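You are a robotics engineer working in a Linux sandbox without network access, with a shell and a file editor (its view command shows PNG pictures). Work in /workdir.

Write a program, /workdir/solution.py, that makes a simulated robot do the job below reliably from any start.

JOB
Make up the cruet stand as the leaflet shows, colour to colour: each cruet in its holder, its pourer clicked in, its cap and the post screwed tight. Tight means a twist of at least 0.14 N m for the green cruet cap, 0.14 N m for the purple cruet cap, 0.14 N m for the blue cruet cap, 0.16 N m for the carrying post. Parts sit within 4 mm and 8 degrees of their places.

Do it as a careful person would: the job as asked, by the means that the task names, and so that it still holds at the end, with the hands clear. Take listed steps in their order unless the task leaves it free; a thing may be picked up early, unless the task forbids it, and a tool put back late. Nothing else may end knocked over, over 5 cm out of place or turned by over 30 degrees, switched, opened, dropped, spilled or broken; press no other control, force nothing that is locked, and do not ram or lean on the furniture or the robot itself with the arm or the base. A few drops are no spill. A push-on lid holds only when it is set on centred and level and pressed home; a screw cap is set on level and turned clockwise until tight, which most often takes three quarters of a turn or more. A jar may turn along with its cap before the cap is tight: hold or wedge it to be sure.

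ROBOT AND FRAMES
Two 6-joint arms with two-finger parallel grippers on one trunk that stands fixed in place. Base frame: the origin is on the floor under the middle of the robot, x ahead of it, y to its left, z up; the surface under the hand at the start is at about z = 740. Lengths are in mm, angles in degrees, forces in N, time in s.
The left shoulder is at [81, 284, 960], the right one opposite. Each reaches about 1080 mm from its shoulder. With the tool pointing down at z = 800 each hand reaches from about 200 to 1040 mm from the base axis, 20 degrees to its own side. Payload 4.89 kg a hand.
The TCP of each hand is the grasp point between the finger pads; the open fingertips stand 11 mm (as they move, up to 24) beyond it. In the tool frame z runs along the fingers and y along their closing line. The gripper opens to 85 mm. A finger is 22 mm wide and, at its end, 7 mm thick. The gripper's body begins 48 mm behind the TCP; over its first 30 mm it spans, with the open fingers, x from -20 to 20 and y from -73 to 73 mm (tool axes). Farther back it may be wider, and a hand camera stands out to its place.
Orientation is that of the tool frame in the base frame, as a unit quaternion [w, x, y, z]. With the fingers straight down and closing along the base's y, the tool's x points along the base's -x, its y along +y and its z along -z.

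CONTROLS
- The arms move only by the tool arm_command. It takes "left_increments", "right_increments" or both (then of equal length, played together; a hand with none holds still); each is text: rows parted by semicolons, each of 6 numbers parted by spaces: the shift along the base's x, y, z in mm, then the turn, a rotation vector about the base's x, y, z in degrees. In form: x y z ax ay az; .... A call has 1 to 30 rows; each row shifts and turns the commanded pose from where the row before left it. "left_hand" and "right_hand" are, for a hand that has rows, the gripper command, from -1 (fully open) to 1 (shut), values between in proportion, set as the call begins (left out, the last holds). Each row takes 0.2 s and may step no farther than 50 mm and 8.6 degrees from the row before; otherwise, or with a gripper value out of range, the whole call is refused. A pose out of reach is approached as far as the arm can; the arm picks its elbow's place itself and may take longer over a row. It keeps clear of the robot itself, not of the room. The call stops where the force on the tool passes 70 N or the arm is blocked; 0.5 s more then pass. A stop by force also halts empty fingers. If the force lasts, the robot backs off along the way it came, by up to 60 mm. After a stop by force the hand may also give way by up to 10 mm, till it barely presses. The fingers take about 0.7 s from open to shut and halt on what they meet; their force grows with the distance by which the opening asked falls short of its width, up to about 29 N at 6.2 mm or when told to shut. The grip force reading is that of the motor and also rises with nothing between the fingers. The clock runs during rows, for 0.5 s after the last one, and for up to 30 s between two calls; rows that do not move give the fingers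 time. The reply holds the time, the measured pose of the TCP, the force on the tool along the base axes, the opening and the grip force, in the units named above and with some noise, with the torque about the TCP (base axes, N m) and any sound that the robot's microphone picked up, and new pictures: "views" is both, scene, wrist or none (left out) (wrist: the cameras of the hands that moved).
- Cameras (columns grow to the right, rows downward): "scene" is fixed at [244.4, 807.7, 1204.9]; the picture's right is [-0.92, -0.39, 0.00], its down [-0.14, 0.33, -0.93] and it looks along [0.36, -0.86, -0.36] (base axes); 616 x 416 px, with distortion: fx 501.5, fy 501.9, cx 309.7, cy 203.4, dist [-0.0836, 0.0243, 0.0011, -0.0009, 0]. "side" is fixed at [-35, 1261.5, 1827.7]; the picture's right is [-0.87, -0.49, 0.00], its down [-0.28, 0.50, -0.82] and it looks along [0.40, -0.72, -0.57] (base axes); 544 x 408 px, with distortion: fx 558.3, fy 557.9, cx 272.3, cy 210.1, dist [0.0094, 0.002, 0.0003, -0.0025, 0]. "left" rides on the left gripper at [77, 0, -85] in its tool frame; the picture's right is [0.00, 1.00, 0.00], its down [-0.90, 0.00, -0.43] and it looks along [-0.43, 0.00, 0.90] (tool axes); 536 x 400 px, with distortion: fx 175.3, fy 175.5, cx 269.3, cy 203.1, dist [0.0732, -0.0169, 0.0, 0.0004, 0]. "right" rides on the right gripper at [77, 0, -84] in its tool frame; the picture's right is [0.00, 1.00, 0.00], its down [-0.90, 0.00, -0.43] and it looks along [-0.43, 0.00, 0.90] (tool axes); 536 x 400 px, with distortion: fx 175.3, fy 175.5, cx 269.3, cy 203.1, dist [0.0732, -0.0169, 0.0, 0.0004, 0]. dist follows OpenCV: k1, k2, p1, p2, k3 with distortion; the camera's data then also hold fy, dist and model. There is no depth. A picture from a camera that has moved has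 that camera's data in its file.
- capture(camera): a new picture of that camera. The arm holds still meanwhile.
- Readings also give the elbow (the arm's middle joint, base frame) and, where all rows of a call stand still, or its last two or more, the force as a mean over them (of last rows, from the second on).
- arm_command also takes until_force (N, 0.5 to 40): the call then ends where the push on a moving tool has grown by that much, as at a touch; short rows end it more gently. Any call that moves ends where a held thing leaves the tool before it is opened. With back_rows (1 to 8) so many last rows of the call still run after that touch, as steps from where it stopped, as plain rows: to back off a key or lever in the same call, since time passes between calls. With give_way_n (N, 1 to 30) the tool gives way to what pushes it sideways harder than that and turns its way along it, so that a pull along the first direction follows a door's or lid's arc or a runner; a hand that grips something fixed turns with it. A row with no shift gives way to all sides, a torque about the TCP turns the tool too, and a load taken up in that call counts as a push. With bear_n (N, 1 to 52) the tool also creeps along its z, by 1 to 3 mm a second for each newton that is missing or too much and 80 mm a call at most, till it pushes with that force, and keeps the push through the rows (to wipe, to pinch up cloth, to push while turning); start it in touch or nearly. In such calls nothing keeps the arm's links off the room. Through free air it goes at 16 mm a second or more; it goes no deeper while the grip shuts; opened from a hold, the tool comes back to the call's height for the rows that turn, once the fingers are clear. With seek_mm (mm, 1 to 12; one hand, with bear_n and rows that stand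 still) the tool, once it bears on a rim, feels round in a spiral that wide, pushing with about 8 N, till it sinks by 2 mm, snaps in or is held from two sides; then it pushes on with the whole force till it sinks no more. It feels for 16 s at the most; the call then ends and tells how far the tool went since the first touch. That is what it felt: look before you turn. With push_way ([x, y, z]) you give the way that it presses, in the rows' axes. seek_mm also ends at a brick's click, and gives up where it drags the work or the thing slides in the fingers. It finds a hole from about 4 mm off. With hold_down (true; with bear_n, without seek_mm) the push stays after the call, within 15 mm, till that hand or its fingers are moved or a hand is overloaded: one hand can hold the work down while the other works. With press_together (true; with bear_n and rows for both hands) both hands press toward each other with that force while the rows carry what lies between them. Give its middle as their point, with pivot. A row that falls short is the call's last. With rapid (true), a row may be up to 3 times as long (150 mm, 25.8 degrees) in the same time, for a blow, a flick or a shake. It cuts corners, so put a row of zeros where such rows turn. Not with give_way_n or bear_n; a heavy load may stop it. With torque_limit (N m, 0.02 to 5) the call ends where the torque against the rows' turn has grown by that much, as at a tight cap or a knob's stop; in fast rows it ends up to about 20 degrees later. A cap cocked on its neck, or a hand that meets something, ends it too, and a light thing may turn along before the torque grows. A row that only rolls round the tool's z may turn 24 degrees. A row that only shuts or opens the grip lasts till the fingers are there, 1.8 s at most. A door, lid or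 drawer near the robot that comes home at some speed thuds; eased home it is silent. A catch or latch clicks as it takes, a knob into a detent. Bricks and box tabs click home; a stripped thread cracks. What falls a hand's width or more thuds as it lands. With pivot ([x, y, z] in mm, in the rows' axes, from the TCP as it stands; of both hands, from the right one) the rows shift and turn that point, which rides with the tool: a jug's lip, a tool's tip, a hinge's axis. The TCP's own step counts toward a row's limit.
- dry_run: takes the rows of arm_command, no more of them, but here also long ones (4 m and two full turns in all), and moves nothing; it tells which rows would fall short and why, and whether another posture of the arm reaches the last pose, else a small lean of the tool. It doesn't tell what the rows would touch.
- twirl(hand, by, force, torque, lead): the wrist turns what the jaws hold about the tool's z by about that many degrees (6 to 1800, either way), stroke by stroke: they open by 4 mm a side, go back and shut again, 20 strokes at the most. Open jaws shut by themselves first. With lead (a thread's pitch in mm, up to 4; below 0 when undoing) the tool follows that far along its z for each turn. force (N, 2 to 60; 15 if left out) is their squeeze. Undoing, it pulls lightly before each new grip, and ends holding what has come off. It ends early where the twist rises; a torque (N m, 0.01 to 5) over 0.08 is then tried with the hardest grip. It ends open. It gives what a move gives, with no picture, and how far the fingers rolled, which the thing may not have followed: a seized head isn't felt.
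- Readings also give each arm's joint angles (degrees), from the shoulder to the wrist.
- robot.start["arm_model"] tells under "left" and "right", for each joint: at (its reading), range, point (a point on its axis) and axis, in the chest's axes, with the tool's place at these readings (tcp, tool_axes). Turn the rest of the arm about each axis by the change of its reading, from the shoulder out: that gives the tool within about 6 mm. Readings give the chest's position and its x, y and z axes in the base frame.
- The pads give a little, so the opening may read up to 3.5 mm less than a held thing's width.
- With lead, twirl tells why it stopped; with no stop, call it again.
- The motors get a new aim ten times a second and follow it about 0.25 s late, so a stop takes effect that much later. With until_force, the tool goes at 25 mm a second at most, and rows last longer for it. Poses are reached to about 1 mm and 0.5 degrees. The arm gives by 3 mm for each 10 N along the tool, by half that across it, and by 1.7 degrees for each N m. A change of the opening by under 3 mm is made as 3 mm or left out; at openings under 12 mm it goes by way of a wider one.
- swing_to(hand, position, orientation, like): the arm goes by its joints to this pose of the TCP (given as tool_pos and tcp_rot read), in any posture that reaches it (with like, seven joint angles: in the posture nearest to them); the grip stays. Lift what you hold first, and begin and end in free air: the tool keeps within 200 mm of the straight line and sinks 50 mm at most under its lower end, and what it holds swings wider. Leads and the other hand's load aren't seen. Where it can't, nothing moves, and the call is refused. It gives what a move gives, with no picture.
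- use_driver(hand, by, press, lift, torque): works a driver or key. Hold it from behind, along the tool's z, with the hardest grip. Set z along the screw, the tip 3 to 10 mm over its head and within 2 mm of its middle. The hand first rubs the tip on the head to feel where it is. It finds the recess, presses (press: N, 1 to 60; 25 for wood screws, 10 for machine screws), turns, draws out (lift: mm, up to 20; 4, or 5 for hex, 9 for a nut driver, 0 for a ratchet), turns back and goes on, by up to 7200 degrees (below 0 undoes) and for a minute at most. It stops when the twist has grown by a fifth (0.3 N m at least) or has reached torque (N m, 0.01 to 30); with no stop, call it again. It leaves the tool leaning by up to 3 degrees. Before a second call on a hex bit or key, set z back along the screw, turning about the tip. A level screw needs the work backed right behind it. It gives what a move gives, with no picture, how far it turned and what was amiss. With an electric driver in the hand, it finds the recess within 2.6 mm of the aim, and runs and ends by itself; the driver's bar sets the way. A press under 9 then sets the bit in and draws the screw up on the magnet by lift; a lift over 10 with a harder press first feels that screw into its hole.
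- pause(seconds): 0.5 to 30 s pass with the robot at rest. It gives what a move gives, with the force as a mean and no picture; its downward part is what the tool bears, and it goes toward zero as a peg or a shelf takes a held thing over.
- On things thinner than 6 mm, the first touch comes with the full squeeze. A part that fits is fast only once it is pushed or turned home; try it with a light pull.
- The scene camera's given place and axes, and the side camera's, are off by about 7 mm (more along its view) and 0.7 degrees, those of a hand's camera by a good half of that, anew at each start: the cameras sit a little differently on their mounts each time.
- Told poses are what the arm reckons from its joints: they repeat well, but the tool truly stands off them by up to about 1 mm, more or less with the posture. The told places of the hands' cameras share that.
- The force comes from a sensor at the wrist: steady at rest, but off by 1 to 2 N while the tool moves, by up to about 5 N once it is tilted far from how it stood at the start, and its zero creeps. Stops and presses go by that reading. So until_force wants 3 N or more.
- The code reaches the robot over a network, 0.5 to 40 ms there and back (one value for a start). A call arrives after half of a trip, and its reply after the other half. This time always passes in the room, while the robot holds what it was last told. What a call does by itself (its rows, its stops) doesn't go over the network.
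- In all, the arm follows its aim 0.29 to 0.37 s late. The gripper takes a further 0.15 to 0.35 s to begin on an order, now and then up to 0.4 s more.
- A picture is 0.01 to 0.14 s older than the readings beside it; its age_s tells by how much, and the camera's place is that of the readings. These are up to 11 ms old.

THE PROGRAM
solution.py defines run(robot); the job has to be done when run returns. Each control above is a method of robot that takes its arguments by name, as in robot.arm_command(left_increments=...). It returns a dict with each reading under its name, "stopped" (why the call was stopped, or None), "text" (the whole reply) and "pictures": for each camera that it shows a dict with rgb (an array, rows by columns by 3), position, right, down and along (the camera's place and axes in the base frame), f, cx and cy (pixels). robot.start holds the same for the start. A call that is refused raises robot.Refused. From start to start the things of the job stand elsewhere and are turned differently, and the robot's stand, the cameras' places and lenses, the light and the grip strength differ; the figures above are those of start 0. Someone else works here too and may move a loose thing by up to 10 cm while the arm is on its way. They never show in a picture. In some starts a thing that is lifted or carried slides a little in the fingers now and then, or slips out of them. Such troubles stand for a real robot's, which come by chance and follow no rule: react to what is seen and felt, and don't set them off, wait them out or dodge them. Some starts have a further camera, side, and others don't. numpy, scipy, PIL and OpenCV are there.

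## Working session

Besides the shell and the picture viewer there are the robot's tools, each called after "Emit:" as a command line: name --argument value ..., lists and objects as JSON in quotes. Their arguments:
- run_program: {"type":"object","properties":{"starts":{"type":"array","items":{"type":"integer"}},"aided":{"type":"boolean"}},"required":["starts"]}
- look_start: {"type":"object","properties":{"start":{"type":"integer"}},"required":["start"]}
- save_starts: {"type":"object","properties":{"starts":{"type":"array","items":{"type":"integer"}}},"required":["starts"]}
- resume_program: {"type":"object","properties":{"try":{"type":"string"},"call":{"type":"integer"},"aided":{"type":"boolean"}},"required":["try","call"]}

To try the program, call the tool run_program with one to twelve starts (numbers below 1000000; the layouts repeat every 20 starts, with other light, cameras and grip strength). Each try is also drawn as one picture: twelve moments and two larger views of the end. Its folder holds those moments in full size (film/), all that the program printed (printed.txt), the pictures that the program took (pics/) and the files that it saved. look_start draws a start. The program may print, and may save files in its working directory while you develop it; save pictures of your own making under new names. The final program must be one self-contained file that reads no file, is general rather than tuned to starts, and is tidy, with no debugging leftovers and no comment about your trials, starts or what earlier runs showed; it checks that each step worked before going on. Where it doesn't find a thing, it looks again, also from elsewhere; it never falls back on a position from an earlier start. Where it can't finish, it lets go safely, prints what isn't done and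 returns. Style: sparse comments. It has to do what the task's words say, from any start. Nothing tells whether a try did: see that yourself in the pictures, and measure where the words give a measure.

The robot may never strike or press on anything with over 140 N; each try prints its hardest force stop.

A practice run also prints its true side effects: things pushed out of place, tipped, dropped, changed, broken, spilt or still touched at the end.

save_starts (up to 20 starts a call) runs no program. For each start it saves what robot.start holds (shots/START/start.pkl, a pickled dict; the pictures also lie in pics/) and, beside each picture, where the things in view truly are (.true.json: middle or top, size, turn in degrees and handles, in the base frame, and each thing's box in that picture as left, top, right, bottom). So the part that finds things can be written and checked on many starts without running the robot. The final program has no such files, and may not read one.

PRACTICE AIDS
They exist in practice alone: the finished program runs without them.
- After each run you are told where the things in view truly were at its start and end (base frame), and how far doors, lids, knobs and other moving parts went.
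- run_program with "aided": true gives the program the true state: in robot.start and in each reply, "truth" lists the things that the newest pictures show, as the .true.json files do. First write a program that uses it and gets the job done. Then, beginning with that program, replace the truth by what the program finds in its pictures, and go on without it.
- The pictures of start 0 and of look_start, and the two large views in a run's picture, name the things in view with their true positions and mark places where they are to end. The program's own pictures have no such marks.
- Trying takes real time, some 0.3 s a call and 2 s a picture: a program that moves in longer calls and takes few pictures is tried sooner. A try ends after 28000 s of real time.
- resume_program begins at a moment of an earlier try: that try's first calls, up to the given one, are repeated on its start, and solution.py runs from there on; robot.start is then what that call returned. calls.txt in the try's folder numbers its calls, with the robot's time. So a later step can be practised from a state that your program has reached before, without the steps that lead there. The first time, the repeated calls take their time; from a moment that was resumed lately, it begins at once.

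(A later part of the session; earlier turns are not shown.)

View /workdir/v/a.png

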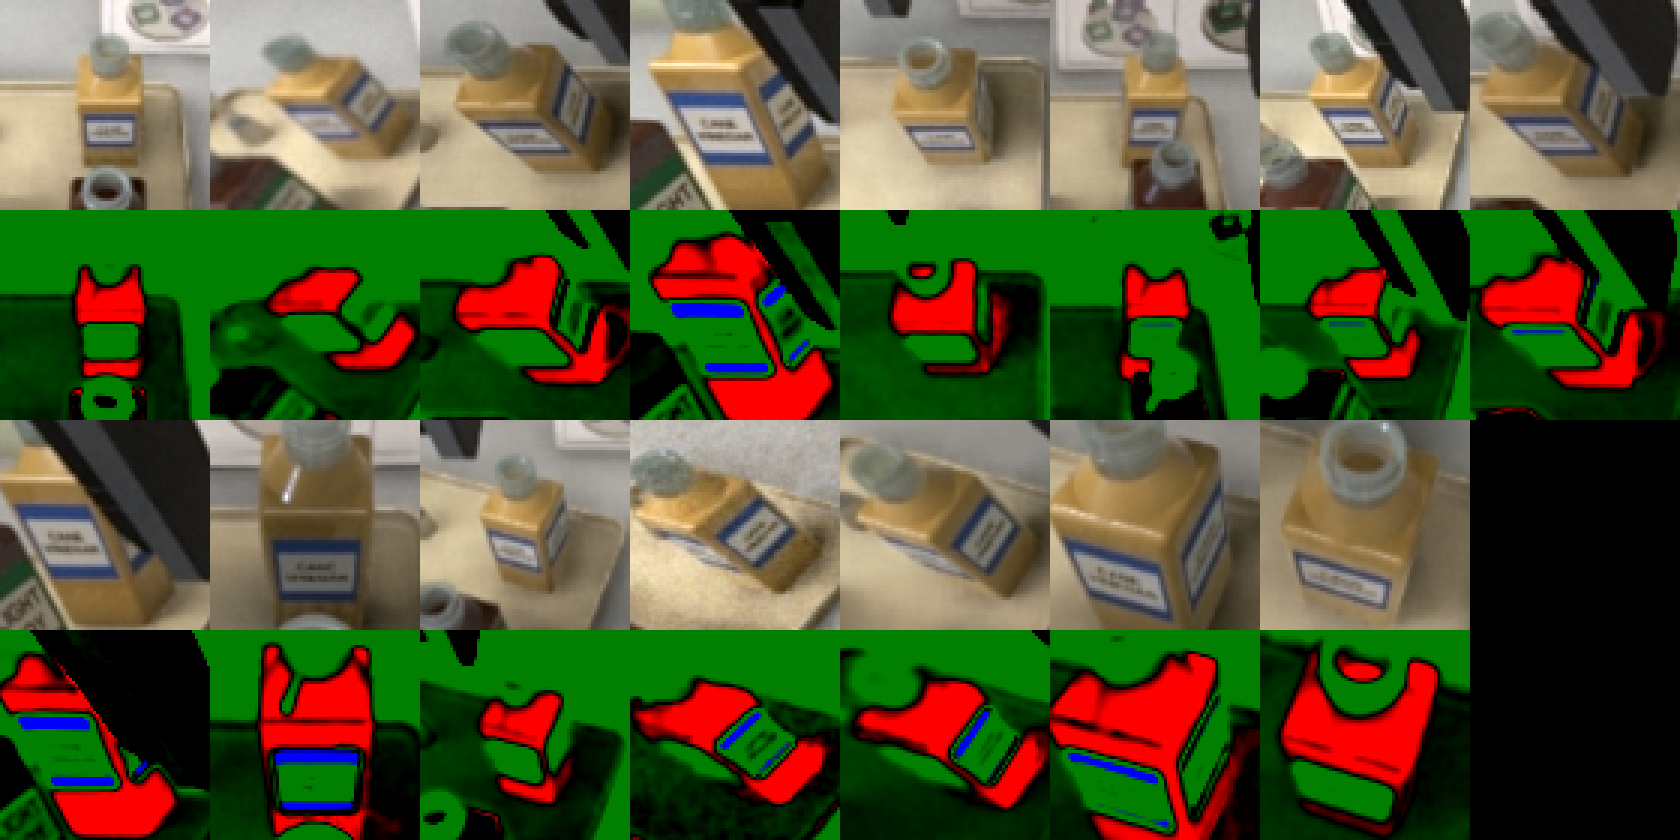

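```bash
cd /workdir && ls && cat mk.sh && wc p1.py p2.py dbg.py && cat p1.py
```

```text
bias.py
clk.py
col.py
dbg.py
ds.py
e1.py
e2.py
e3.py
e4.py
e5.py
e6.py
e7.py
fixL.npy
fixR.npy
fixes.pkl
inj.py
lib0.py
lib1.py
m1.py
m2.py
m3.py
mk.sh
mont.py
off.py
off2.py
p1.py
p2.py
p2_012.py
pics
reach.py
runs
shots
show_truth.py
slide.py
solution.py
st1.py
start0
sv.py
t1.py
t10.py
t11.py
t12.py
t13.py
t14.py
t15.py
t2.py
t20.py
t3.py
t4.py
t4f.py
t5.py
t6.py
t7.py
t8.py
t9.py
trk.py
v
vis0.py
vis1.py
x.py
#!/bin/sh
# mk.sh [dbg|save]: assemble solution.py
cat p1.py p2.py > solution.py
[ "$1" = save ] && echo "SAVE = True" >> solution.py
[ -n "$1" ] && cat dbg.py >> solution.py
[ -n "$2" ] && cat "$2" >> solution.py
python -m pyflakes solution.py 2>/dev/null | head; python -c "import ast;ast.parse(open('solution.py').read())"; wc -l solution.py
  476  2770 21942 p1.py
  702  4068 34812 p2.py
   74   684  4960 dbg.py
 1252  7522 61714 total
"""Make up the cruet stand: cruets into their holders, pourers clicked in, caps and post screwed tight.

Lengths are in mm and angles in degrees. Every part is found by fitting its shape to the hand cameras' pictures.
"""
from copy import copy
from dataclasses import dataclass, field

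import cv2
import numpy as np
from scipy.spatial.transform import Rotation

TABLE = 740.0
UP = np.array([0.0, 0.0, 1.0])
HOLDER_BEARINGS = {"blue": 0, "green": 120, "purple": 240}
HOLDER_RADIUS, STAND_DECK = 58.0, 16.0
CONTENTS = {"blue": "amber", "green": "dark", "purple": "dark"}

# Hue, its tolerance, and the ranges of saturation and of brightness, with the table top taken as white.
TINTS = {
    "blue": (218, 26, (0.25, 2), (0.12, 9)),
    "green": (130, 52, (0.27, 2), (0.12, 9)),
    "purple": (290, 44, (0.27, 2), (0.12, 9)),
    "amber": (38, 8, (0.42, 2), (0.35, 9)),
    "orange": (25, 8, (0.40, 2), (0.45, 9)),
    "cream": (40, 14, (0.14, 0.40), (0.55, 9)),
    "red": (10, 12, (0.36, 2), (0.04, 0.75)),
    "dark": (0, 360, (-1, 2), (-1, 0.52)),
    "white": (0, 360, (-1, 0.24), (0.40, 9)),
}


class Trouble(Exception):
    """A step went wrong; it may be tried again."""


# ---------------------------------------------------------------- geometry

def spin(vector):
    return Rotation.from_rotvec(np.asarray(vector, float), degrees=True).as_matrix()


def turn(yaw):
    return spin([0, 0, yaw])


def wrap(angle, period=360):
    return (angle + period / 2) % period - period / 2


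def bearing(vector):
    return float(np.degrees(np.arctan2(vector[1], vector[0])))


def length(vector):
    return float(np.linalg.norm(vector))


def ramp(value, width):
    return np.clip(value / width + 0.5, 0, 1)


def block(xs, ys, zs):
    """All combinations of the coordinates; with two of each, the corners of a box."""
    return np.array([(x, y, z) for x in xs for y in ys for z in zs], float)


def pillar(half, bottom, top):
    return block((-half, half), (-half, half), (bottom, top))


def lathe(*rings, count=24):
    a = np.linspace(0, 2 * np.pi, count, endpoint=False)
    return np.vstack([np.c_[r * np.cos(a), r * np.sin(a), np.full(count, z)] for r, z in rings])


def fourfold(points):
    return [points @ turn(yaw).T for yaw in (0, 90, 180, 270)]


def box_frames(boxes):
    """First corners, axes and sizes of boxes."""
    boxes = np.reshape(boxes, (-1, 8, 3))
    edges = boxes[:, [4, 2, 1]] - boxes[:, :1]
    sizes = np.linalg.norm(edges, axis=2, keepdims=True)
    return boxes[:, 0, :, None], edges / sizes, sizes


def hidden(points, eye, boxes, margin=1.5):
    """Which points have one of the boxes between them and the eye."""
    corners, axes, sizes = box_frames(boxes)
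    start, way = axes @ (eye[:, None] - corners), axes @ (points - eye).T + 1e-9
    a, b = (-margin - start) / way, (sizes + margin - start) / way
    enter, leave = np.minimum(a, b).max(1), np.maximum(a, b).min(1)
    return ((enter < leave) & (enter < 1) & (leave > 0)).any(0)


def gap(points, boxes):
    """The least distance from the points to the boxes, below zero inside."""
    corners, axes, sizes = box_frames(boxes)
    out = np.abs(axes @ (np.transpose(points) - corners) - sizes / 2) - sizes / 2
    return (np.linalg.norm(out.clip(0), axis=1) + out.max(1).clip(None, 0)).min(initial=np.inf)


# ---------------------------------------------------------------- the parts

@dataclass
class Shape:
    """A part in its own frame: origin under its middle, z up along its axis."""
    height: float
    width: float
    skins: list  # tint, convex pieces, the way they face
    probes: list  # tint, points, weight: a coarse template for the search
    boxes: list
    period: float = 0  # turn after which it looks the same; 0 if round
    leans: tuple = ()  # the leans at which it rests when it has fallen over
    blind: list = field(default_factory=list)  # its own boxes that cover its skins

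    def __post_init__(self):
        clouds = []
        for box in self.boxes:
            counts = np.ceil(box_frames(box)[2].ravel() / 7).astype(int) + 1
            grid = block(*(np.linspace(0, 1, n) for n in counts))
            points = box[0] + grid[(grid % 1 == 0).any(1)] @ (box[[4, 2, 1]] - box[0])
            if self.period != 90 and np.allclose(box.mean(0)[:2], 0):
                points[:, :2] *= np.minimum(1, box[7, 0] / np.hypot(points[:, :1], points[:, 1:2]).clip(1))
            clouds.append(points)
        self.cloud = np.vstack(clouds)
        self.loose, self.stubby = bool(self.leans), self.height < 1.5 * self.width


def stand_shape():
    skins, probes, boxes = [], [], [pillar(100, 0, STAND_DECK), pillar(4, STAND_DECK, 36)]
    for colour, yaw in HOLDER_BEARINGS.items():
        def around(points):
            return [(p + [HOLDER_RADIUS, 0, 0]) @ turn(yaw).T for p in fourfold(points)]
        wall = [block((23.6, 27.1), (-27.1, 27.1), [15.2]), block([23.6], (-23.6, 23.6), [33]),
                block((25.4, 27.1), (-27.1, 27.1), [35.7])]
        skins.append((colour, around(np.vstack(wall)), None))
        probes += [(colour, np.vstack(around(block([25], (-18, 0, 18), [28]))), 1.2),
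                   (colour, np.vstack(around(block([42], (-18, 18), [28]))), -0.9)]
        boxes += around(block((23.6, 27), (-27, 27), (STAND_DECK, 36)))
    return Shape(36, 200, skins, probes, boxes, period=360)


def cruet_shape(colour):
    def on_face(half, bottom, top):
        return fourfold(block([22.6], (-half, half), (bottom, top)))
    top = np.vstack(fourfold(block([21.9], (-19.2, 19.2), (81, 83))))
    skins = [(CONTENTS[colour], [top, lathe((20, 83), (13, 93))], UP)]
    for way, low, high, middle in zip(fourfold(np.array([1.0, 0, 0])), on_face(17.6, 32.3, 39.8),
                                      on_face(17.6, 64.2, 72), on_face(16, 39.8, 64.2)):
        skins += [(colour, [low, high], way), ("white", [middle], way)]
    probes = [(CONTENTS[colour], np.vstack(fourfold(block([18], (-17, 0), [82]))), 1.0),
              (CONTENTS[colour], np.vstack(fourfold(block([29], (-15, 15), [82]))), -1.0),
              (colour, np.vstack(fourfold(block([22.6], (-12, 0, 12), (36, 68)))), 4.0)]
    neck = pillar(12.5, 90, 113)
    return Shape(113, 45, skins, probes, [pillar(22.5, 0, 83), neck], period=90, leans=(90,), blind=[neck])


def round_shape(tint, pieces, core, shell, bare=(), leans=(90,)):
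    solids = [lathe(*rings) for rings in pieces]
    boxes = [pillar(s[:, 0].max(), s[:, 2].min(), s[:, 2].max()) for s in solids] + list(bare)
    probes = [(tint, lathe(*core, count=6), 1.0), (tint, lathe(*shell, count=8), -1.0)]
    corners = np.vstack(boxes)
    return Shape(corners[:, 2].max(), 2 * corners[:, 0].max(), [(tint, solids, None)], probes, boxes, leans=leans)


def pourer_shape(colour):
    pieces = [((6.4, 0), (7.9, 2), (7.9, 9)), ((11.4, 9), (11.4, 17.2)), ((5.2, 17.2), (2.5, 29))]
    return round_shape(colour, pieces, core=((4, 3), (8, 13), (1, 23)), shell=((13, 0), (16, 13), (9, 26)),
                       leans=(90, 64))


def cap_shape(colour):
    return round_shape(colour, [((17, 0), (17, 39), (16, 40))], core=((12, 6), (12, 34)), shell=((24, 6), (24, 34)))


def post_shape():
    knob = ((10.5, 151), (15.5, 156), (15.5, 185), (11.5, 189))
    return round_shape("red", [knob], core=((10, 158), (10, 182)), shell=((23, 158), (23, 182)),
                       bare=(pillar(9.5, 0, 25), pillar(4, 25, 150)))


def tray_shape(tint, height):
    sides = (0, height - 2)
    outer = np.vstack(fourfold(block([109], (-100, 100), sides)) + fourfold(block([106], [106], sides)))
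    probes = [(tint, np.vstack(fourfold(block([100], (-90, -30, 30, 90), [8]))), 1.0),
              (tint, np.vstack(fourfold(block([122], (-90, -30, 30, 90), [height - 6]))), -1.0)]
    rims = fourfold(block((106, 110), (-110, 110), (0, height)))
    return Shape(height, 220, [(tint, [outer], None)], probes, rims, period=90)


class Thing:
    def __init__(self, name, shape):
        self.name, self.shape = name, shape
        self.pos, self.rot = None, np.eye(3)

    def world(self, points):
        return np.asarray(points, float) @ self.rot.T + self.pos

    def at(self, height):
        return self.world([0, 0, height])

    @property
    def boxes(self):
        return [self.world(box) for box in self.shape.boxes]

    @property
    def middle(self):
        return self.at(self.shape.height / 2)

    @property
    def top(self):
        return self.world(self.shape.cloud)[:, 2].max()

    @property
    def bottom(self):
        return self.world(self.shape.cloud)[:, 2].min()

    @property
    def lean(self):
        return float(np.degrees(np.arccos(np.clip(self.rot[2, 2], -1, 1))))


def fingertip(opening):
    """How far the fingertips stand beyond the TCP."""
    return np.sqrt(57 ** 2 - (opening / 2 - 5.4) ** 2) - 32.7


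def hand_boxes(opening):
    """The fingers, gripper, camera and wrist, in the tool frame."""
    tip, half = fingertip(opening), opening / 2
    finger = [block((-11, 11), (half, half + 8), (tip - 22, tip)),
              block((-12, 12), (half, half + 18), (tip - 40, tip - 22)),
              block((-19, 19), (max(half - 12, 0), 56 + half * 0.42), (-90, tip - 40))]
    return finger + [box * [1, -1, 1] for box in finger] + [
        block((-20, 20), (-40, 40), (-80, -48)), block((-40, 40), (-45, 45), (-290, -78)),
        block((-57, -30), (-18, 18), (-120, -79)), block((62, 99), (-14, 14), (-115, -81))]


# ---------------------------------------------------------------- seeing

class Camera:
    """What is learnt about a hand camera: its white, and how it sits off its told place."""

    def __init__(self, rgb):
        self.white = np.median(rgb[20:150, 130:400].reshape(-1, 3), 0).astype(np.float32)
        self.error = np.zeros(6)


class Shot:
    def __init__(self, picture, camera, hand, load=None):
        self.camera, self.hand, self.load = camera, hand, load.boxes if load else []
        self.image = picture["rgb"].astype(np.float32) / camera.white
        self.hsv = cv2.cvtColor(cv2.GaussianBlur(self.image, (0, 0), 0.8), cv2.COLOR_RGB2HSV)
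        self.focal = np.array([picture["f"], picture.get("fy", picture["f"])])
        self.centre = np.array([picture["cx"], picture["cy"]])
        self.dist = picture.get("dist", [0] * 5)
        u, _, vt = np.linalg.svd(np.array([picture["right"], picture["down"], picture["along"]], float).T)
        self.told = np.array(picture["position"], float), u @ vt
        self.tints = {}

    def pose(self):
        (eye, axes), error = self.told, self.camera.error
        return eye + axes @ error[:3], axes @ spin(error[3:])

    def plane(self, points):
        eye, axes = self.pose()
        local = (points - eye) @ axes
        return (local[:, :2] / local[:, 2:].clip(1)).clip(-1.6, 1.6)

    def project(self, points):
        x, y = self.plane(points).T
        k1, k2, p1, p2, k3 = self.dist
        r = np.minimum(x * x + y * y, 3.4)
        gain = 1 + r * (k1 + r * (k2 + r * k3))
        return np.c_[x * gain + 2 * p1 * x * y + p2 * (r + 2 * x * x),
                     y * gain + 2 * p2 * x * y + p1 * (r + 2 * y * y)] * self.focal + self.centre

    def shows(self, points, boxes=()):
        pixels = self.project(points)
        inside = ((pixels > 6) & (pixels < np.array(self.image.shape[1::-1]) - 7)).all(1)
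        return inside & ~hidden(points, self.pose()[0], [*self.hand, *self.load, *boxes])

    def tint(self, name):
        if name not in self.tints:
            hue, spread, (pale, vivid), (dim, bright) = TINTS[name]
            h, s, v = self.hsv.transpose(2, 0, 1)
            self.tints[name] = (ramp(spread - np.abs(wrap(h - hue)), spread / 2)
                                * ramp(np.minimum(s - pale, vivid - s), 0.16)
                                * ramp(v - dim, 0.08) * ramp(bright - v, 0.25)).astype(np.float32)
        return self.tints[name]

    def outline(self, pieces):
        """Points on the joint silhouette of convex pieces, and its outward normals in the picture."""
        hulls = []
        for piece in pieces:
            flat = self.plane(piece) * self.focal
            ring = cv2.convexHull(flat.astype(np.float32), returnPoints=False).ravel()
            sides = np.roll(flat[ring], -1, 0) - flat[ring]
            lengths = np.linalg.norm(sides, axis=1) + 1e-9
            hulls.append((piece[ring], flat[ring], sides, lengths, sides[:, ::-1] * [1, -1] / lengths[:, None]))
        points, normals = [], []
        for hull in hulls:
            corners, flat, sides, lengths, outward = hull
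            starts = np.r_[0, np.cumsum(lengths)]
            along = np.arange(1, starts[-1], max(2, starts[-1] / 150))
            i = np.searchsorted(starts, along) - 1
            share = ((along - starts[i]) / lengths[i])[:, None]
            free = np.ones(len(i), bool)
            for other in hulls:
                for step in (0.3, 2.0) if other is not hull else ():
                    beside = flat[i] + sides[i] * share + step * outward[i]
                    free &= (beside @ other[4].T - (other[4] * other[1]).sum(1)).max(1) > 0
            points.append((corners[i] + (np.roll(corners, -1, 0)[i] - corners[i]) * share)[free])
            normals.append(outward[i][free])
        return np.vstack(points), np.vstack(normals)

    def edges(self, tint, pixels, normals, reach):
        """How far along each normal the tint ends, and whether it does so within reach."""
        steps = np.arange(-reach - 2, reach + 2.01, 0.5)
        line = (pixels[:, None] + normals[:, None] * steps[:, None]).astype(np.float32)
        colours = cv2.remap(self.image, line, None, cv2.INTER_CUBIC)
        tinted = cv2.remap(self.tint(tint), line, None, cv2.INTER_LINEAR)
        slope = np.linalg.norm(colours[:, 6:-2] - colours[:, 2:-6], axis=2)
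        drop = ((tinted[:, :-8] + tinted[:, 1:-7]) / 2 - tinted[:, 8:]).clip(0)
        rows, best = np.arange(len(pixels)), np.argmax(slope * drop, 1)
        found = drop[rows, best] > 0.25
        for climb in (True, True, False):
            best = best.clip(1, slope.shape[1] - 2)
            a, b, c = near = [slope[rows, best + i] for i in (-1, 0, 1)]
            best = best + (np.argmax(near, 0) - 1) * climb
        return steps[4:-4][best] + np.clip((a - c) / np.minimum(a - 2 * b + c, -1e-6), -2, 2) / 4, found


def match(things, shots, others, reach):
    """Outline points of the things with the edges found near them, and the number of points in view."""
    matches, in_view = [], 0
    for shot in shots:
        eye = shot.pose()[0]
        for thing in things:
            cover = [box for other in [*others, *things] if other is not thing for box in other.boxes]
            cover += [thing.world(box) for box in thing.shape.blind]
            for tint, pieces, way in thing.shape.skins:
                pieces = [thing.world(piece) for piece in pieces]
                sight = eye - pieces[0].mean(0)
                if way is not None and sight @ thing.rot @ way < 0.3 * length(sight):
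                    continue
                points, normals = shot.outline(pieces)
                seen = shot.shows(points, [box for box in cover if box[:, 2].max() > points[:, 2].min(initial=0)])
                if seen.any():
                    points, normals = points[seen], normals[seen]
                    pixels = shot.project(points)
                    offsets, found = shot.edges(tint, pixels, normals, reach)
                    targets = (pixels * normals).sum(1) + offsets
                    matches.append((shot, points[found], normals[found], targets[found]))
                    in_view += len(points)
    return matches, in_view


def fit(things, shots, others, give, reaches=(5, 3, 2), axes=np.eye(3), camera=None):
    """Move the things, as one body, onto their edges; returns the share of their outline that agrees.

    give holds the likely shift along and turn about the axes. A given camera's error is fitted as well.
    """
    pivot, homes = things[0].middle, [(thing.pos, thing.rot) for thing in things]
    scale = np.r_[give, [4, 4, 4, 0.5, 0.5, 0.5] if camera else []].astype(float)
    first_error = camera.error if camera else None

    def apply(x):
        shift, rot = axes @ (x * scale)[:3], spin(axes @ (x * scale)[3:6])
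        if camera:
            camera.error = first_error + (x * scale)[6:]
        return rot, pivot + shift - rot @ pivot

    def misses(x):
        rot, shift = apply(x)
        return np.concatenate([(shot.project(points @ rot.T + shift) * normals).sum(1) - targets
                               for shot, points, normals, targets in matches])

    x, quality = np.zeros(len(scale)), 0.0
    for reach in reaches:
        rot, shift = apply(x)
        matches, in_view = match(things, shots, others, reach)
        if sum(len(m[1]) for m in matches) < 12:
            return 0.0
        matches = [(shot, (points - shift) @ rot, normals, targets) for shot, points, normals, targets in matches]
        miss = misses(x)
        slopes = np.array([(misses(x + d) - miss) / 0.01 if s else 0 * miss
                           for s, d in zip(scale, np.eye(len(x)) * 0.01)]).T
        step = np.zeros(len(x))
        for spread in reach * np.array([1, 0.5, 0.3, 0.2, 0.2, 0.2]):
            weighted = slopes.T / (1 + ((miss + slopes @ step) / spread) ** 2)
            step = -np.linalg.solve(weighted @ slopes + np.eye(len(x)), weighted @ miss + x)
        x = x + step
        quality = np.exp(-misses(x) ** 2 / 1.5).sum() / in_view
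        rot, shift = apply(x)
        for thing, (pos, home_rot) in zip(things, homes):
            thing.pos, thing.rot = rot @ pos + shift, rot @ home_rot
    return float(quality)


class Template:
    """Scores a shape's coarse template at every cell of a patch of the table, over several pictures."""

    def __init__(self, shots, centre, span, step):
        self.shots, self.step, self.pad = shots, step, int(160 / step)
        self.xs, self.ys = (np.arange(c - s - 160, c + s + 160, step) for c, s in zip(centre, span))
        self.views, self.layers = {}, {}

    def layer(self, tint, z):
        """How much the pictures show the tint at each cell, at this height."""
        xs, ys = self.xs[::3], self.ys[::3]

        def fine(values):
            return cv2.warpAffine(values.reshape(len(xs), len(ys), -1).astype(np.float32), 3 * np.eye(2, 3),
                                  (len(self.ys), len(self.xs)), borderMode=cv2.BORDER_REPLICATE)
        if z not in self.views:
            points = np.stack(np.meshgrid(xs, ys, [z], indexing="ij"), -1).reshape(-1, 3)
            self.views[z] = [(shot, shot.project(points), shot.shows(points)) for shot in self.shots]
        if (tint, z) not in self.layers:
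            total = sum(cv2.remap(shot.tint(tint), fine(pixels), None, cv2.INTER_LINEAR) * fine(seen)
                        for shot, pixels, seen in self.views[z])
            self.layers[tint, z] = total / fine(sum(seen for _, _, seen in self.views[z]).clip(2))
        return self.layers[tint, z]

    def score(self, shape, rot, level):
        sums = {}
        for tint, points, weight in shape.probes:
            for x, y, z in (points - shape.height / 2 * UP) @ rot.T:
                i, j = self.pad + round(x / self.step), self.pad + round(y / self.step)
                patch = self.layer(tint, 4 * round((level + z) / 4))[i:i - 2 * self.pad, j:j - 2 * self.pad]
                sums[tint] = sums.get(tint, 0) + weight / len(points) * patch
        return np.min(list(sums.values()), 0)

    def guesses(self, shape, lying):
        """For each peak, best first: its score, the shape's middle there and its likely attitudes."""
        if lying:
            yaws, leans = range(0, 360, 15 if shape.stubby else 5), shape.leans
            doubts = range(0, 360, 60 if shape.stubby else 180)
        else:
            yaws, leans = np.arange(0, shape.period or 1, 10 if shape.loose else 5), (0,)
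            doubts = (0, 30, 60) if shape.loose and shape.period else (0,)
        level = TABLE + 2 + (shape.width if lying else shape.height) / 2
        scores = np.array([self.score(shape, turn(yaw) @ spin([0, leans[0], 0]), level) for yaw in yaws])
        best, clear = scores.max(0), round(20 / self.step)
        while best.max() > 0.12:
            i, j = np.unravel_index(best.argmax(), best.shape)
            yaw = yaws[scores[:, i, j].argmax()]
            yield (best[i, j], np.array([self.xs[i + self.pad], self.ys[j + self.pad], level]),
                   [turn(yaw + doubt) @ spin([0, lean, 0]) for doubt in doubts for lean in leans])
            best[max(i - clear, 0):i + clear + 1, max(j - clear, 0):j + clear + 1] = 0


def search(thing, template, others):
    """The poses in which the thing may be, as copies of it with their quality, best first."""
    shape, found = thing.shape, []

    def examine(guess, weight):
        shots = sorted(template.shots, key=lambda shot: length(shot.pose()[0] - guess.middle))[:4]
        swivel = 25 if guess.lean > 45 or shape.period else 0
        return weight * fit([guess], shots, others, (6, 6, 4 * shape.loose, 0, 0, swivel), (5, 3, 2)), guess

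    if thing.pos is not None:
        found.append(examine(copy(thing), 1))
    taken = [box for other in others if other.shape.loose and shape.loose for box in other.boxes]
    for lying in (False, True)[:1 + shape.loose]:
        peaks = (peak for peak in template.guesses(shape, lying) if gap([peak[1]], taken) > 3)
        for _, (score, middle, rots) in zip(range(3), peaks):
            for rot in rots:
                guess = copy(thing)
                guess.pos, guess.rot = middle - rot[:, 2] * shape.height / 2 - 2 * UP * (not shape.loose), rot
                result = examine(guess, min(1, score / 0.35))
                if -5 < guess.bottom - TABLE < STAND_DECK + 5:
                    found.append(result)
    return sorted(found, key=lambda pair: -pair[0])
```

```bash
cd /workdir && sed -n 1,360p p2.py
```

```text
# ---------------------------------------------------------------- the arms

def attitude(yaw, tilt=0):
    """Fingers down, then leant forward by tilt and turned by yaw."""
    return turn(yaw) @ spin([0, -tilt, 0]) @ np.diag([-1.0, 1.0, -1.0])


class Arm:
    def __init__(self, robot, side):
        self.robot, self.side, self.inward = robot, side, 1 if side == "right" else -1
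        self.model = model = {key: np.array(value) for key, value in robot.start["arm_model"][side].items()}
        points, axes = model["point"], model["axis"]
        self.shoulder = points[0] + robot.start["chest position"]
        self.span = length(points[3] - points[1]) + length(points[4] - points[3]) - 7
        self.side_offset = (points[5] - points[0]) @ axes[1]
        self.wrist_offset = abs((model["tcp"] - points[5]) @ axes[5])
        self.tool_length = length(np.cross(model["tcp"] - points[5], axes[5]))
        self.camera, self.sounds = None, ""
        self.load, self.load_width, self.load_pos, self.load_rot = None, 0.0, np.zeros(3), np.eye(3)
        self.load_bias = np.zeros(3)  # how far off the camera sees the load right after it is taken
        self.read(robot.start)
        self.first_yaw = bearing(self.rot[:, 1]) - 90
        self.accept()

    def read(self, reply):
        self.pos, quaternion, self.force, self.moment, self.opening, self.joints = (
            np.array(reply[f"{self.side}_{name}"], float)
            for name in ("tool_pos", "tcp_rot", "force", "moment", "gripper_width", "joint angles"))
        self.rot = Rotation.from_quat(np.roll(quaternion, -1)).as_matrix()
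        self.sounds += " ".join(line for line in reply["text"].splitlines() if line.startswith("heard"))
        if self.load:
            self.load.pos, self.load.rot = self.pos + self.rot @ self.load_pos, self.rot @ self.load_rot
        return reply

    def accept(self):
        """Take the measured pose as the commanded one."""
        wound = self.first_yaw + (self.joints - self.model["at"]) @ self.model["axis"][:, 2]
        self.yaw = wound + wrap(bearing(self.rot[:, 1]) - 90 - wound)
        ahead, _, up = self.rot[:, 2] @ turn(self.yaw)
        self.aim, self.aim_rot, self.tilt = self.pos, self.rot, bearing([-up, ahead])

    def ceiling(self, pos, rot):
        """The greatest height that the TCP reaches above pos."""
        out = length((pos - self.tool_length * rot[:, 2] - self.shoulder)[:2])
        out = np.sqrt(max(out ** 2 - self.side_offset ** 2, 0)) - self.wrist_offset
        spare = self.span ** 2 - out ** 2
        return self.shoulder[2] + self.tool_length * rot[2, 2] + np.sign(spare) * np.sqrt(abs(spare))

    def play(self, rows, opening=None, **options):
        """Runs the rows; False if a force stopped them."""
        if opening is not None:
            options[self.side + "_hand"] = float(np.clip(1 - opening / 42.5, -1, 1))
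        for first in range(0, len(rows), 30):
            options[self.side + "_increments"] = ";".join(
                " ".join(f"{value:.3f}" for value in row) for row in rows[first:first + 30])
            stopped = self.read(self.robot.arm_command(**options))["stopped"]
            if stopped:
                self.accept()
            if self.load and self.opening < self.load_width - 4:
                self.slipped()
            if stopped:
                return False
        return True

    def slipped(self):
        """The fingers have closed further: the load is gone, or hangs by a narrower piece."""
        part, self.load = self.load, None
        self.wait()
        if self.opening < 3:
            part.fall()
            raise Trouble(f"the {part.name} left the fingers")
        tips = self.pos + fingertip(self.opening) * self.rot[:, 2]
        part.pos = part.pos - (part.top - tips[2]) * UP
        self.hold(part)
        raise Trouble(f"the {part.name} slid down in the fingers")

    def follow(self, poses, step=35, opening=None, **options):
        rows = []
        for pos, yaw, tilt in poses:
            count = int(max(length(pos - self.aim) / step, np.hypot(yaw - self.yaw, tilt - self.tilt) / 7)) + 1
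            for share in np.arange(1, count + 1) / count:
                rot = attitude(self.yaw + (yaw - self.yaw) * share, self.tilt + (tilt - self.tilt) * share)
                rows.append(np.r_[(pos - self.aim) / count,
                                  Rotation.from_matrix(rot @ self.aim_rot.T).as_rotvec(degrees=True)])
                self.aim_rot = rot
            self.aim, self.yaw, self.tilt = np.array(pos, float), yaw, tilt
        return self.play(rows + [np.zeros(6)], opening, **options)

    def move(self, poses, step=35, opening=None):
        """A move through free air, checked at its end."""
        for _ in range(3):
            if not self.follow(poses, step, opening):
                raise Trouble(f"the {self.side} arm was stopped on its way")
            poses = poses[-1:]
            if length(self.pos - poses[0][0]) < 2.5:
                return
            self.wait()
            self.accept()
        if length(self.pos - poses[0][0]) > 6:
            raise Trouble(f"the {self.side} arm did not arrive")

    def shift(self, pos, step=35, opening=None):
        self.move([(pos, self.yaw, self.tilt)], step, opening)

    def feel(self, pos, force, step=3):
        """Go toward pos until a touch; True if there was one."""
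        return not self.follow([(pos, self.yaw, self.tilt)], step, until_force=force)

    def lower(self, pos):
        """Go down gently, in case something has been put in the way."""
        if length(pos - self.aim) > 1 and self.feel(pos, 8, 10):
            raise Trouble(f"the {self.side} hand met something on its way down")

    def wait(self):
        self.play([np.zeros(6)] * 3)

    def grip(self, opening):
        self.load = None
        self.play([np.zeros(6)], opening)

    def hold(self, thing):
        self.load, self.load_width = thing, float(self.opening)
        self.load_pos, self.load_rot = (thing.pos - self.pos) @ self.rot, self.rot.T @ thing.rot

    def twirl(self, **options):
        """Returns how far the fingers rolled, and whether the twist stopped them."""
        reply = self.read(self.robot.twirl(hand=self.side, **options))
        self.accept()
        return reply["fingers rolled"], "twist" in (reply["stopped"] or "")

    def look(self):
        picture = self.robot.capture(camera=self.side)["pictures"][self.side]
        self.camera = self.camera or Camera(picture["rgb"])
        hand = [box @ self.rot.T + self.pos for box in hand_boxes(self.opening)[:-1]]
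        return Shot(picture, self.camera, hand, self.load)

    def boxes(self, rot, opening=None):
        """The hand and its load about the TCP, in base axes."""
        boxes = hand_boxes(self.opening if opening is None else opening)
        if self.load:
            boxes += [box @ self.load_rot.T + self.load_pos for box in self.load.shape.boxes]
        return np.array(boxes) @ rot.T


# ---------------------------------------------------------------- the job

class Part(Thing):
    """A thing to be fitted at seat, a point in the frame of its base."""

    def __init__(self, name, shape, base, seat, depth, grip, waist, yaw=0, proud=0.0, pitch=0.0):
        super().__init__(name, shape)
        self.base, self.seat, self.yaw, self.pitch = base, np.array(seat, float), yaw, pitch
        self.depth = depth  # how far it goes in past the rim of its seat
        self.proud = proud  # how far it then stands above its seat until pressed or screwed home
        self.grip = grip  # height of the TCP on it when it stands
        self.waist = waist  # where along its axis it is taken when it lies
        self.fast = False  # it has been pressed or turned on its seat, and must not be pulled
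        self.turned = 0.0

    @property
    def place(self):
        return self.base.world(self.seat)

    @property
    def seated(self):
        off = self.pos - self.place
        return length(off[:2]) < 6 and (self.fast or off[2] < self.proud + self.depth / 2)

    def fall(self):
        """Look for it next on what was under it."""
        self.pos = self.place if length((self.pos - self.place)[:2]) < 8 else np.r_[self.pos[:2], TABLE + 2]


class Job:
    MARGIN = 12
    SAG = 14  # further room under a load, which may slide in the fingers
    MOST_TILT = 55
    TORQUE = 0.22

    def __init__(self, robot):
        self.arms = [Arm(robot, "left"), Arm(robot, "right")]
        self.stand = Thing("stand", stand_shape())
        self.trays = [Thing("orange tray", tray_shape("orange", 14)), Thing("cream tray", tray_shape("cream", 24))]
        self.stand_seen_by = None
        self.cruets, self.pourers, self.caps, self.mounted = [], [], [], []
        for colour, yaw in HOLDER_BEARINGS.items():
            holder = turn(yaw) @ [HOLDER_RADIUS, 0, STAND_DECK]
            cruet = Part(f"{colour} cruet", cruet_shape(colour), self.stand, holder,
                         depth=19, grip=78, waist=55, yaw=yaw)
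            pourer = Part(f"{colour} pourer", pourer_shape(colour), cruet, 104 * UP,
                          depth=9, grip=34, waist=13.2, proud=1)
            cap = Part(f"{colour} cap", cap_shape(colour), pourer, -5.7 * UP,
                       depth=17, grip=40, waist=22, proud=5.4, pitch=3)
            self.cruets.append(cruet)
            self.pourers.append(pourer)
            self.caps.append(cap)
        self.post = Part("post", post_shape(), self.stand, STAND_DECK * UP,
                         depth=15, grip=182, waist=168, proud=5.3, pitch=1.3)
        self.parts = [*self.cruets, self.post, *self.caps, *self.pourers]

    def others(self, *but):
        """All things whose place is known, apart from those given and those in a hand."""
        but += tuple(arm.load for arm in self.arms)
        return [thing for thing in (self.stand, *self.parts, *self.trays) if thing.pos is not None and thing not in but]

    def obstacles(self, *but):
        return np.vstack([np.empty((0, 3))] + [thing.world(thing.shape.cloud) for thing in self.others(*but)])

    # ------------------------------------------------------------ getting about

    def floor(self, arm, cloud, pos, yaw, tilt, opening):
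        """The least height at which the hand and its load clear all that is under them."""
        boxes = arm.boxes(attitude(0, tilt), opening)
        low, high = boxes.min(1)[:, None] - self.MARGIN, boxes.max(1)[:, None] + self.MARGIN
        points = (cloud - pos * [1, 1, 0]) @ turn(yaw)
        points = points[(np.abs(points[:, :2]) < np.abs(boxes[..., :2]).max() + self.MARGIN).all(1)]
        under = ((points[:, :2] > low[..., :2]) & (points[:, :2] < high[..., :2])).all(2)
        return (np.where(under, points[:, 2], 0).max(1, initial=TABLE + 24) - low[:, 0, 2]).max()

    def travel(self, arm, goal, yaw=0, tilt=0, opening=None):
        """Go round or over everything to the goal, or to the lowest clear place above it."""
        cloud, start, goal = self.obstacles(), arm.aim, np.array(goal, float)
        widest, sag = max(arm.opening, opening or 0), self.SAG if arm.load else 0
        distance = length((goal - start)[:2])
        count = int(max(distance / 16, np.hypot(yaw - arm.yaw, tilt - arm.tilt) / 6.5)) + 2
        shares = np.linspace(0, 1, count)
        yaws, tilts = arm.yaw + (yaw - arm.yaw) * shares, arm.tilt + (tilt - arm.tilt) * shares
        routes = []
        for bow in (0, 0.2, -0.2, 0.4, -0.4) if arm.load and distance > 100 else (0,):
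            way = start + np.outer(shares, goal - start) + np.outer(bow * np.sin(np.pi * shares), np.cross(UP, goal - start))
            floors = np.array([self.floor(arm, cloud, *pose, widest) for pose in zip(way, yaws, tilts)])
            ceilings = np.array([arm.ceiling(p, attitude(y, t)) for p, y, t in zip(way, yaws, tilts)])
            needed = np.array([floors[max(i - 2, 0):i + 3].max() for i in range(count)]) + sag
            needed = np.maximum(needed, way[:, 2] if arm.load else max(start[2], goal[2]))
            needed = np.minimum(np.maximum.accumulate(needed), np.maximum.accumulate(needed[::-1])[::-1])
            way[:, 2] = np.minimum(needed, ceilings)
            short = max((floors - ceilings).max(), 0)
            routes.append((20 * short + way[:, 2].max() + abs(bow) * distance / 3, short, way, floors[-1] + sag))
        _, short, way, lowest = min(routes, key=lambda route: route[0])
        if short > self.MARGIN / 2:
            raise Trouble(f"no clear way within reach of the {arm.side} arm")
        if way[0, 2] > start[2] + 5:
            arm.shift(way[0], 25)
        poses = list(zip(way, yaws, tilts))
        arm.move(poses[1:] if arm.load else poses[2:-1:2] + poses[-1:], opening=opening)
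        if way[-1, 2] > max(goal[2], lowest) + 3:
            arm.lower(np.r_[goal[:2], max(goal[2], lowest)])

    def park(self, arm):
        spot = np.array([430, -380 * arm.inward, TABLE + 310])
        if length(arm.pos - spot) > 20:
            self.travel(arm, spot)

    def arm_for(self, part):
        """The arm that best reaches both the part and its seat; the other one is sent aside."""
        def ease(arm):
            reach = min(arm.ceiling(part.middle, attitude(0)), arm.ceiling(part.place, attitude(0)) + 100, TABLE + 340)
            return reach - arm.inward * part.middle[1] / 20
        worse, better = sorted(self.arms, key=ease)
        self.park(worse)
        return better

    # ------------------------------------------------------------ finding things

    def spot(self, thing, template, least):
        found = search(thing, template, self.others(thing))
        if not found or found[0][0] < least:
            return False
        self.relocate(thing, found[0][1])
        return True

    def relocate(self, thing, to):
        """Give a thing a new pose, and with it all that is mounted on it."""
        rot = to.rot @ thing.rot.T
        for part in self.mounted:
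            if part.base is thing:
                moved = copy(part)
                moved.pos, moved.rot = to.pos + rot @ (part.pos - thing.pos), rot @ part.rot
                self.relocate(part, moved)
        thing.pos, thing.rot = to.pos, to.rot

    def refit(self, thing, shots, give, reaches=(5, 3, 2)):
        """A copy of the thing fitted anew near where it is thought to be, and the quality of that fit."""
        body = [thing, *self.mounted] if thing is self.stand else [thing]
        guesses = [copy(member) for member in body]
        return guesses[0], fit(guesses, shots, self.others(*body), give, reaches)

    def refine(self, thing, shots, give, least=0.38):
        """Correct a thing's pose; False if the pictures don't show it there."""
        guess, quality = self.refit(thing, shots, give)
        if quality > least:
            self.relocate(thing, guess)
        return quality > least

    def stayed(self, thing, shots, slack=4):
        """Whether the pictures show the thing where it is thought to be."""
        guess, quality = self.refit(thing, shots, (2, 2, 0, 0, 0, bool(thing.shape.period)), (3, 2))
        return quality > 0.35 and length(guess.pos - thing.pos) < slack

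    def survey(self, things, round_=0, shots=()):
        """Look over the whole table with both hands, from other places in each round, for the things."""
        shots = list(shots)
        views = [((500, 260, 320, 0, 15), (560, 130, 290, 0, 10)), ((600, 330, 270, 0, 0), (640, 60, 270, 0, 0)),
                 ((460, 380, 250, 30, 10), (420, 100, 250, 0, 20)), ((720, 300, 270, 60, 0), (700, 100, 270, -60, 0))]
        for arm, other in (self.arms, self.arms[::-1]) if not shots else ():
            self.park(other)
            for x, y, z, yaw, tilt in views[round_ % len(views)]:
                self.travel(arm, [x, -y * arm.inward, TABLE + z], yaw * arm.inward, tilt, 70)
                shots.append(arm.look())
        template = Template(shots, (620, 0), (340, 600), 4)
        for thing in things:
            self.spot(thing, template, 0.35)
        return shots

    def find(self, thing):
        for round_ in range(4):
            if thing.pos is None:
                self.survey([thing], round_)
        if thing.pos is None:
            raise Trouble(f"the {thing.name} is nowhere to be seen")

    def peer(self, arm, thing, opening=None):
        """Two close pictures of a thing, one aslant and one from above it."""
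        top = np.r_[thing.middle[:2], thing.top]
        shots = []
        for offset, tilt in (([-15, -50 * np.sign(top[1] - self.stand.pos[1]), 55], 20), ([0, 0, 45], 0)):
            self.travel(arm, top + offset, 0, tilt, opening)
            shots.append(arm.look())
        return shots

    def locate(self, part):
        """Go to a part and measure it closely; returns the arm and its pictures."""
        misses = 0
        for _ in range(7):
            self.find(part)
            arm, expected = self.arm_for(part), part.middle
            shots = self.peer(arm, part, min(part.shape.width + 24, 70))
            template = Template(shots, expected, (150, 150), 2.5)
            if not self.spot(part, template, 0.5):
                misses += 1
                if misses % 2 == 0:
                    part.pos = None
            elif length(part.middle - expected) < 25:
                for other in self.others(part, self.stand, *self.mounted):
                    give = (2, 2, other.shape.loose, 0, 0, bool(other.shape.period))
                    if gap([expected], other.boxes) < 130 and not self.refine(other, shots, give, 0.3):
                        self.spot(other, template, 0.7 if other.shape.loose else 0.45)
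                return arm, shots
        raise Trouble(f"the {part.name} can't be made out")

    def measure_stand(self, arm):
        """Measure the stand anew, looking for it if it has been moved."""
        for offsets in (((-60, 50), (-40, -50)), ((-130, 60), (-130, -60)), ((-30, 110), (-30, -110))):
            shots = []
            for offset in offsets:
                self.travel(arm, self.stand.pos + [*offset, 215])
                shots.append(arm.look())
            if (self.refine(self.stand, shots, (3, 3, 0, 0, 0, 2))
```

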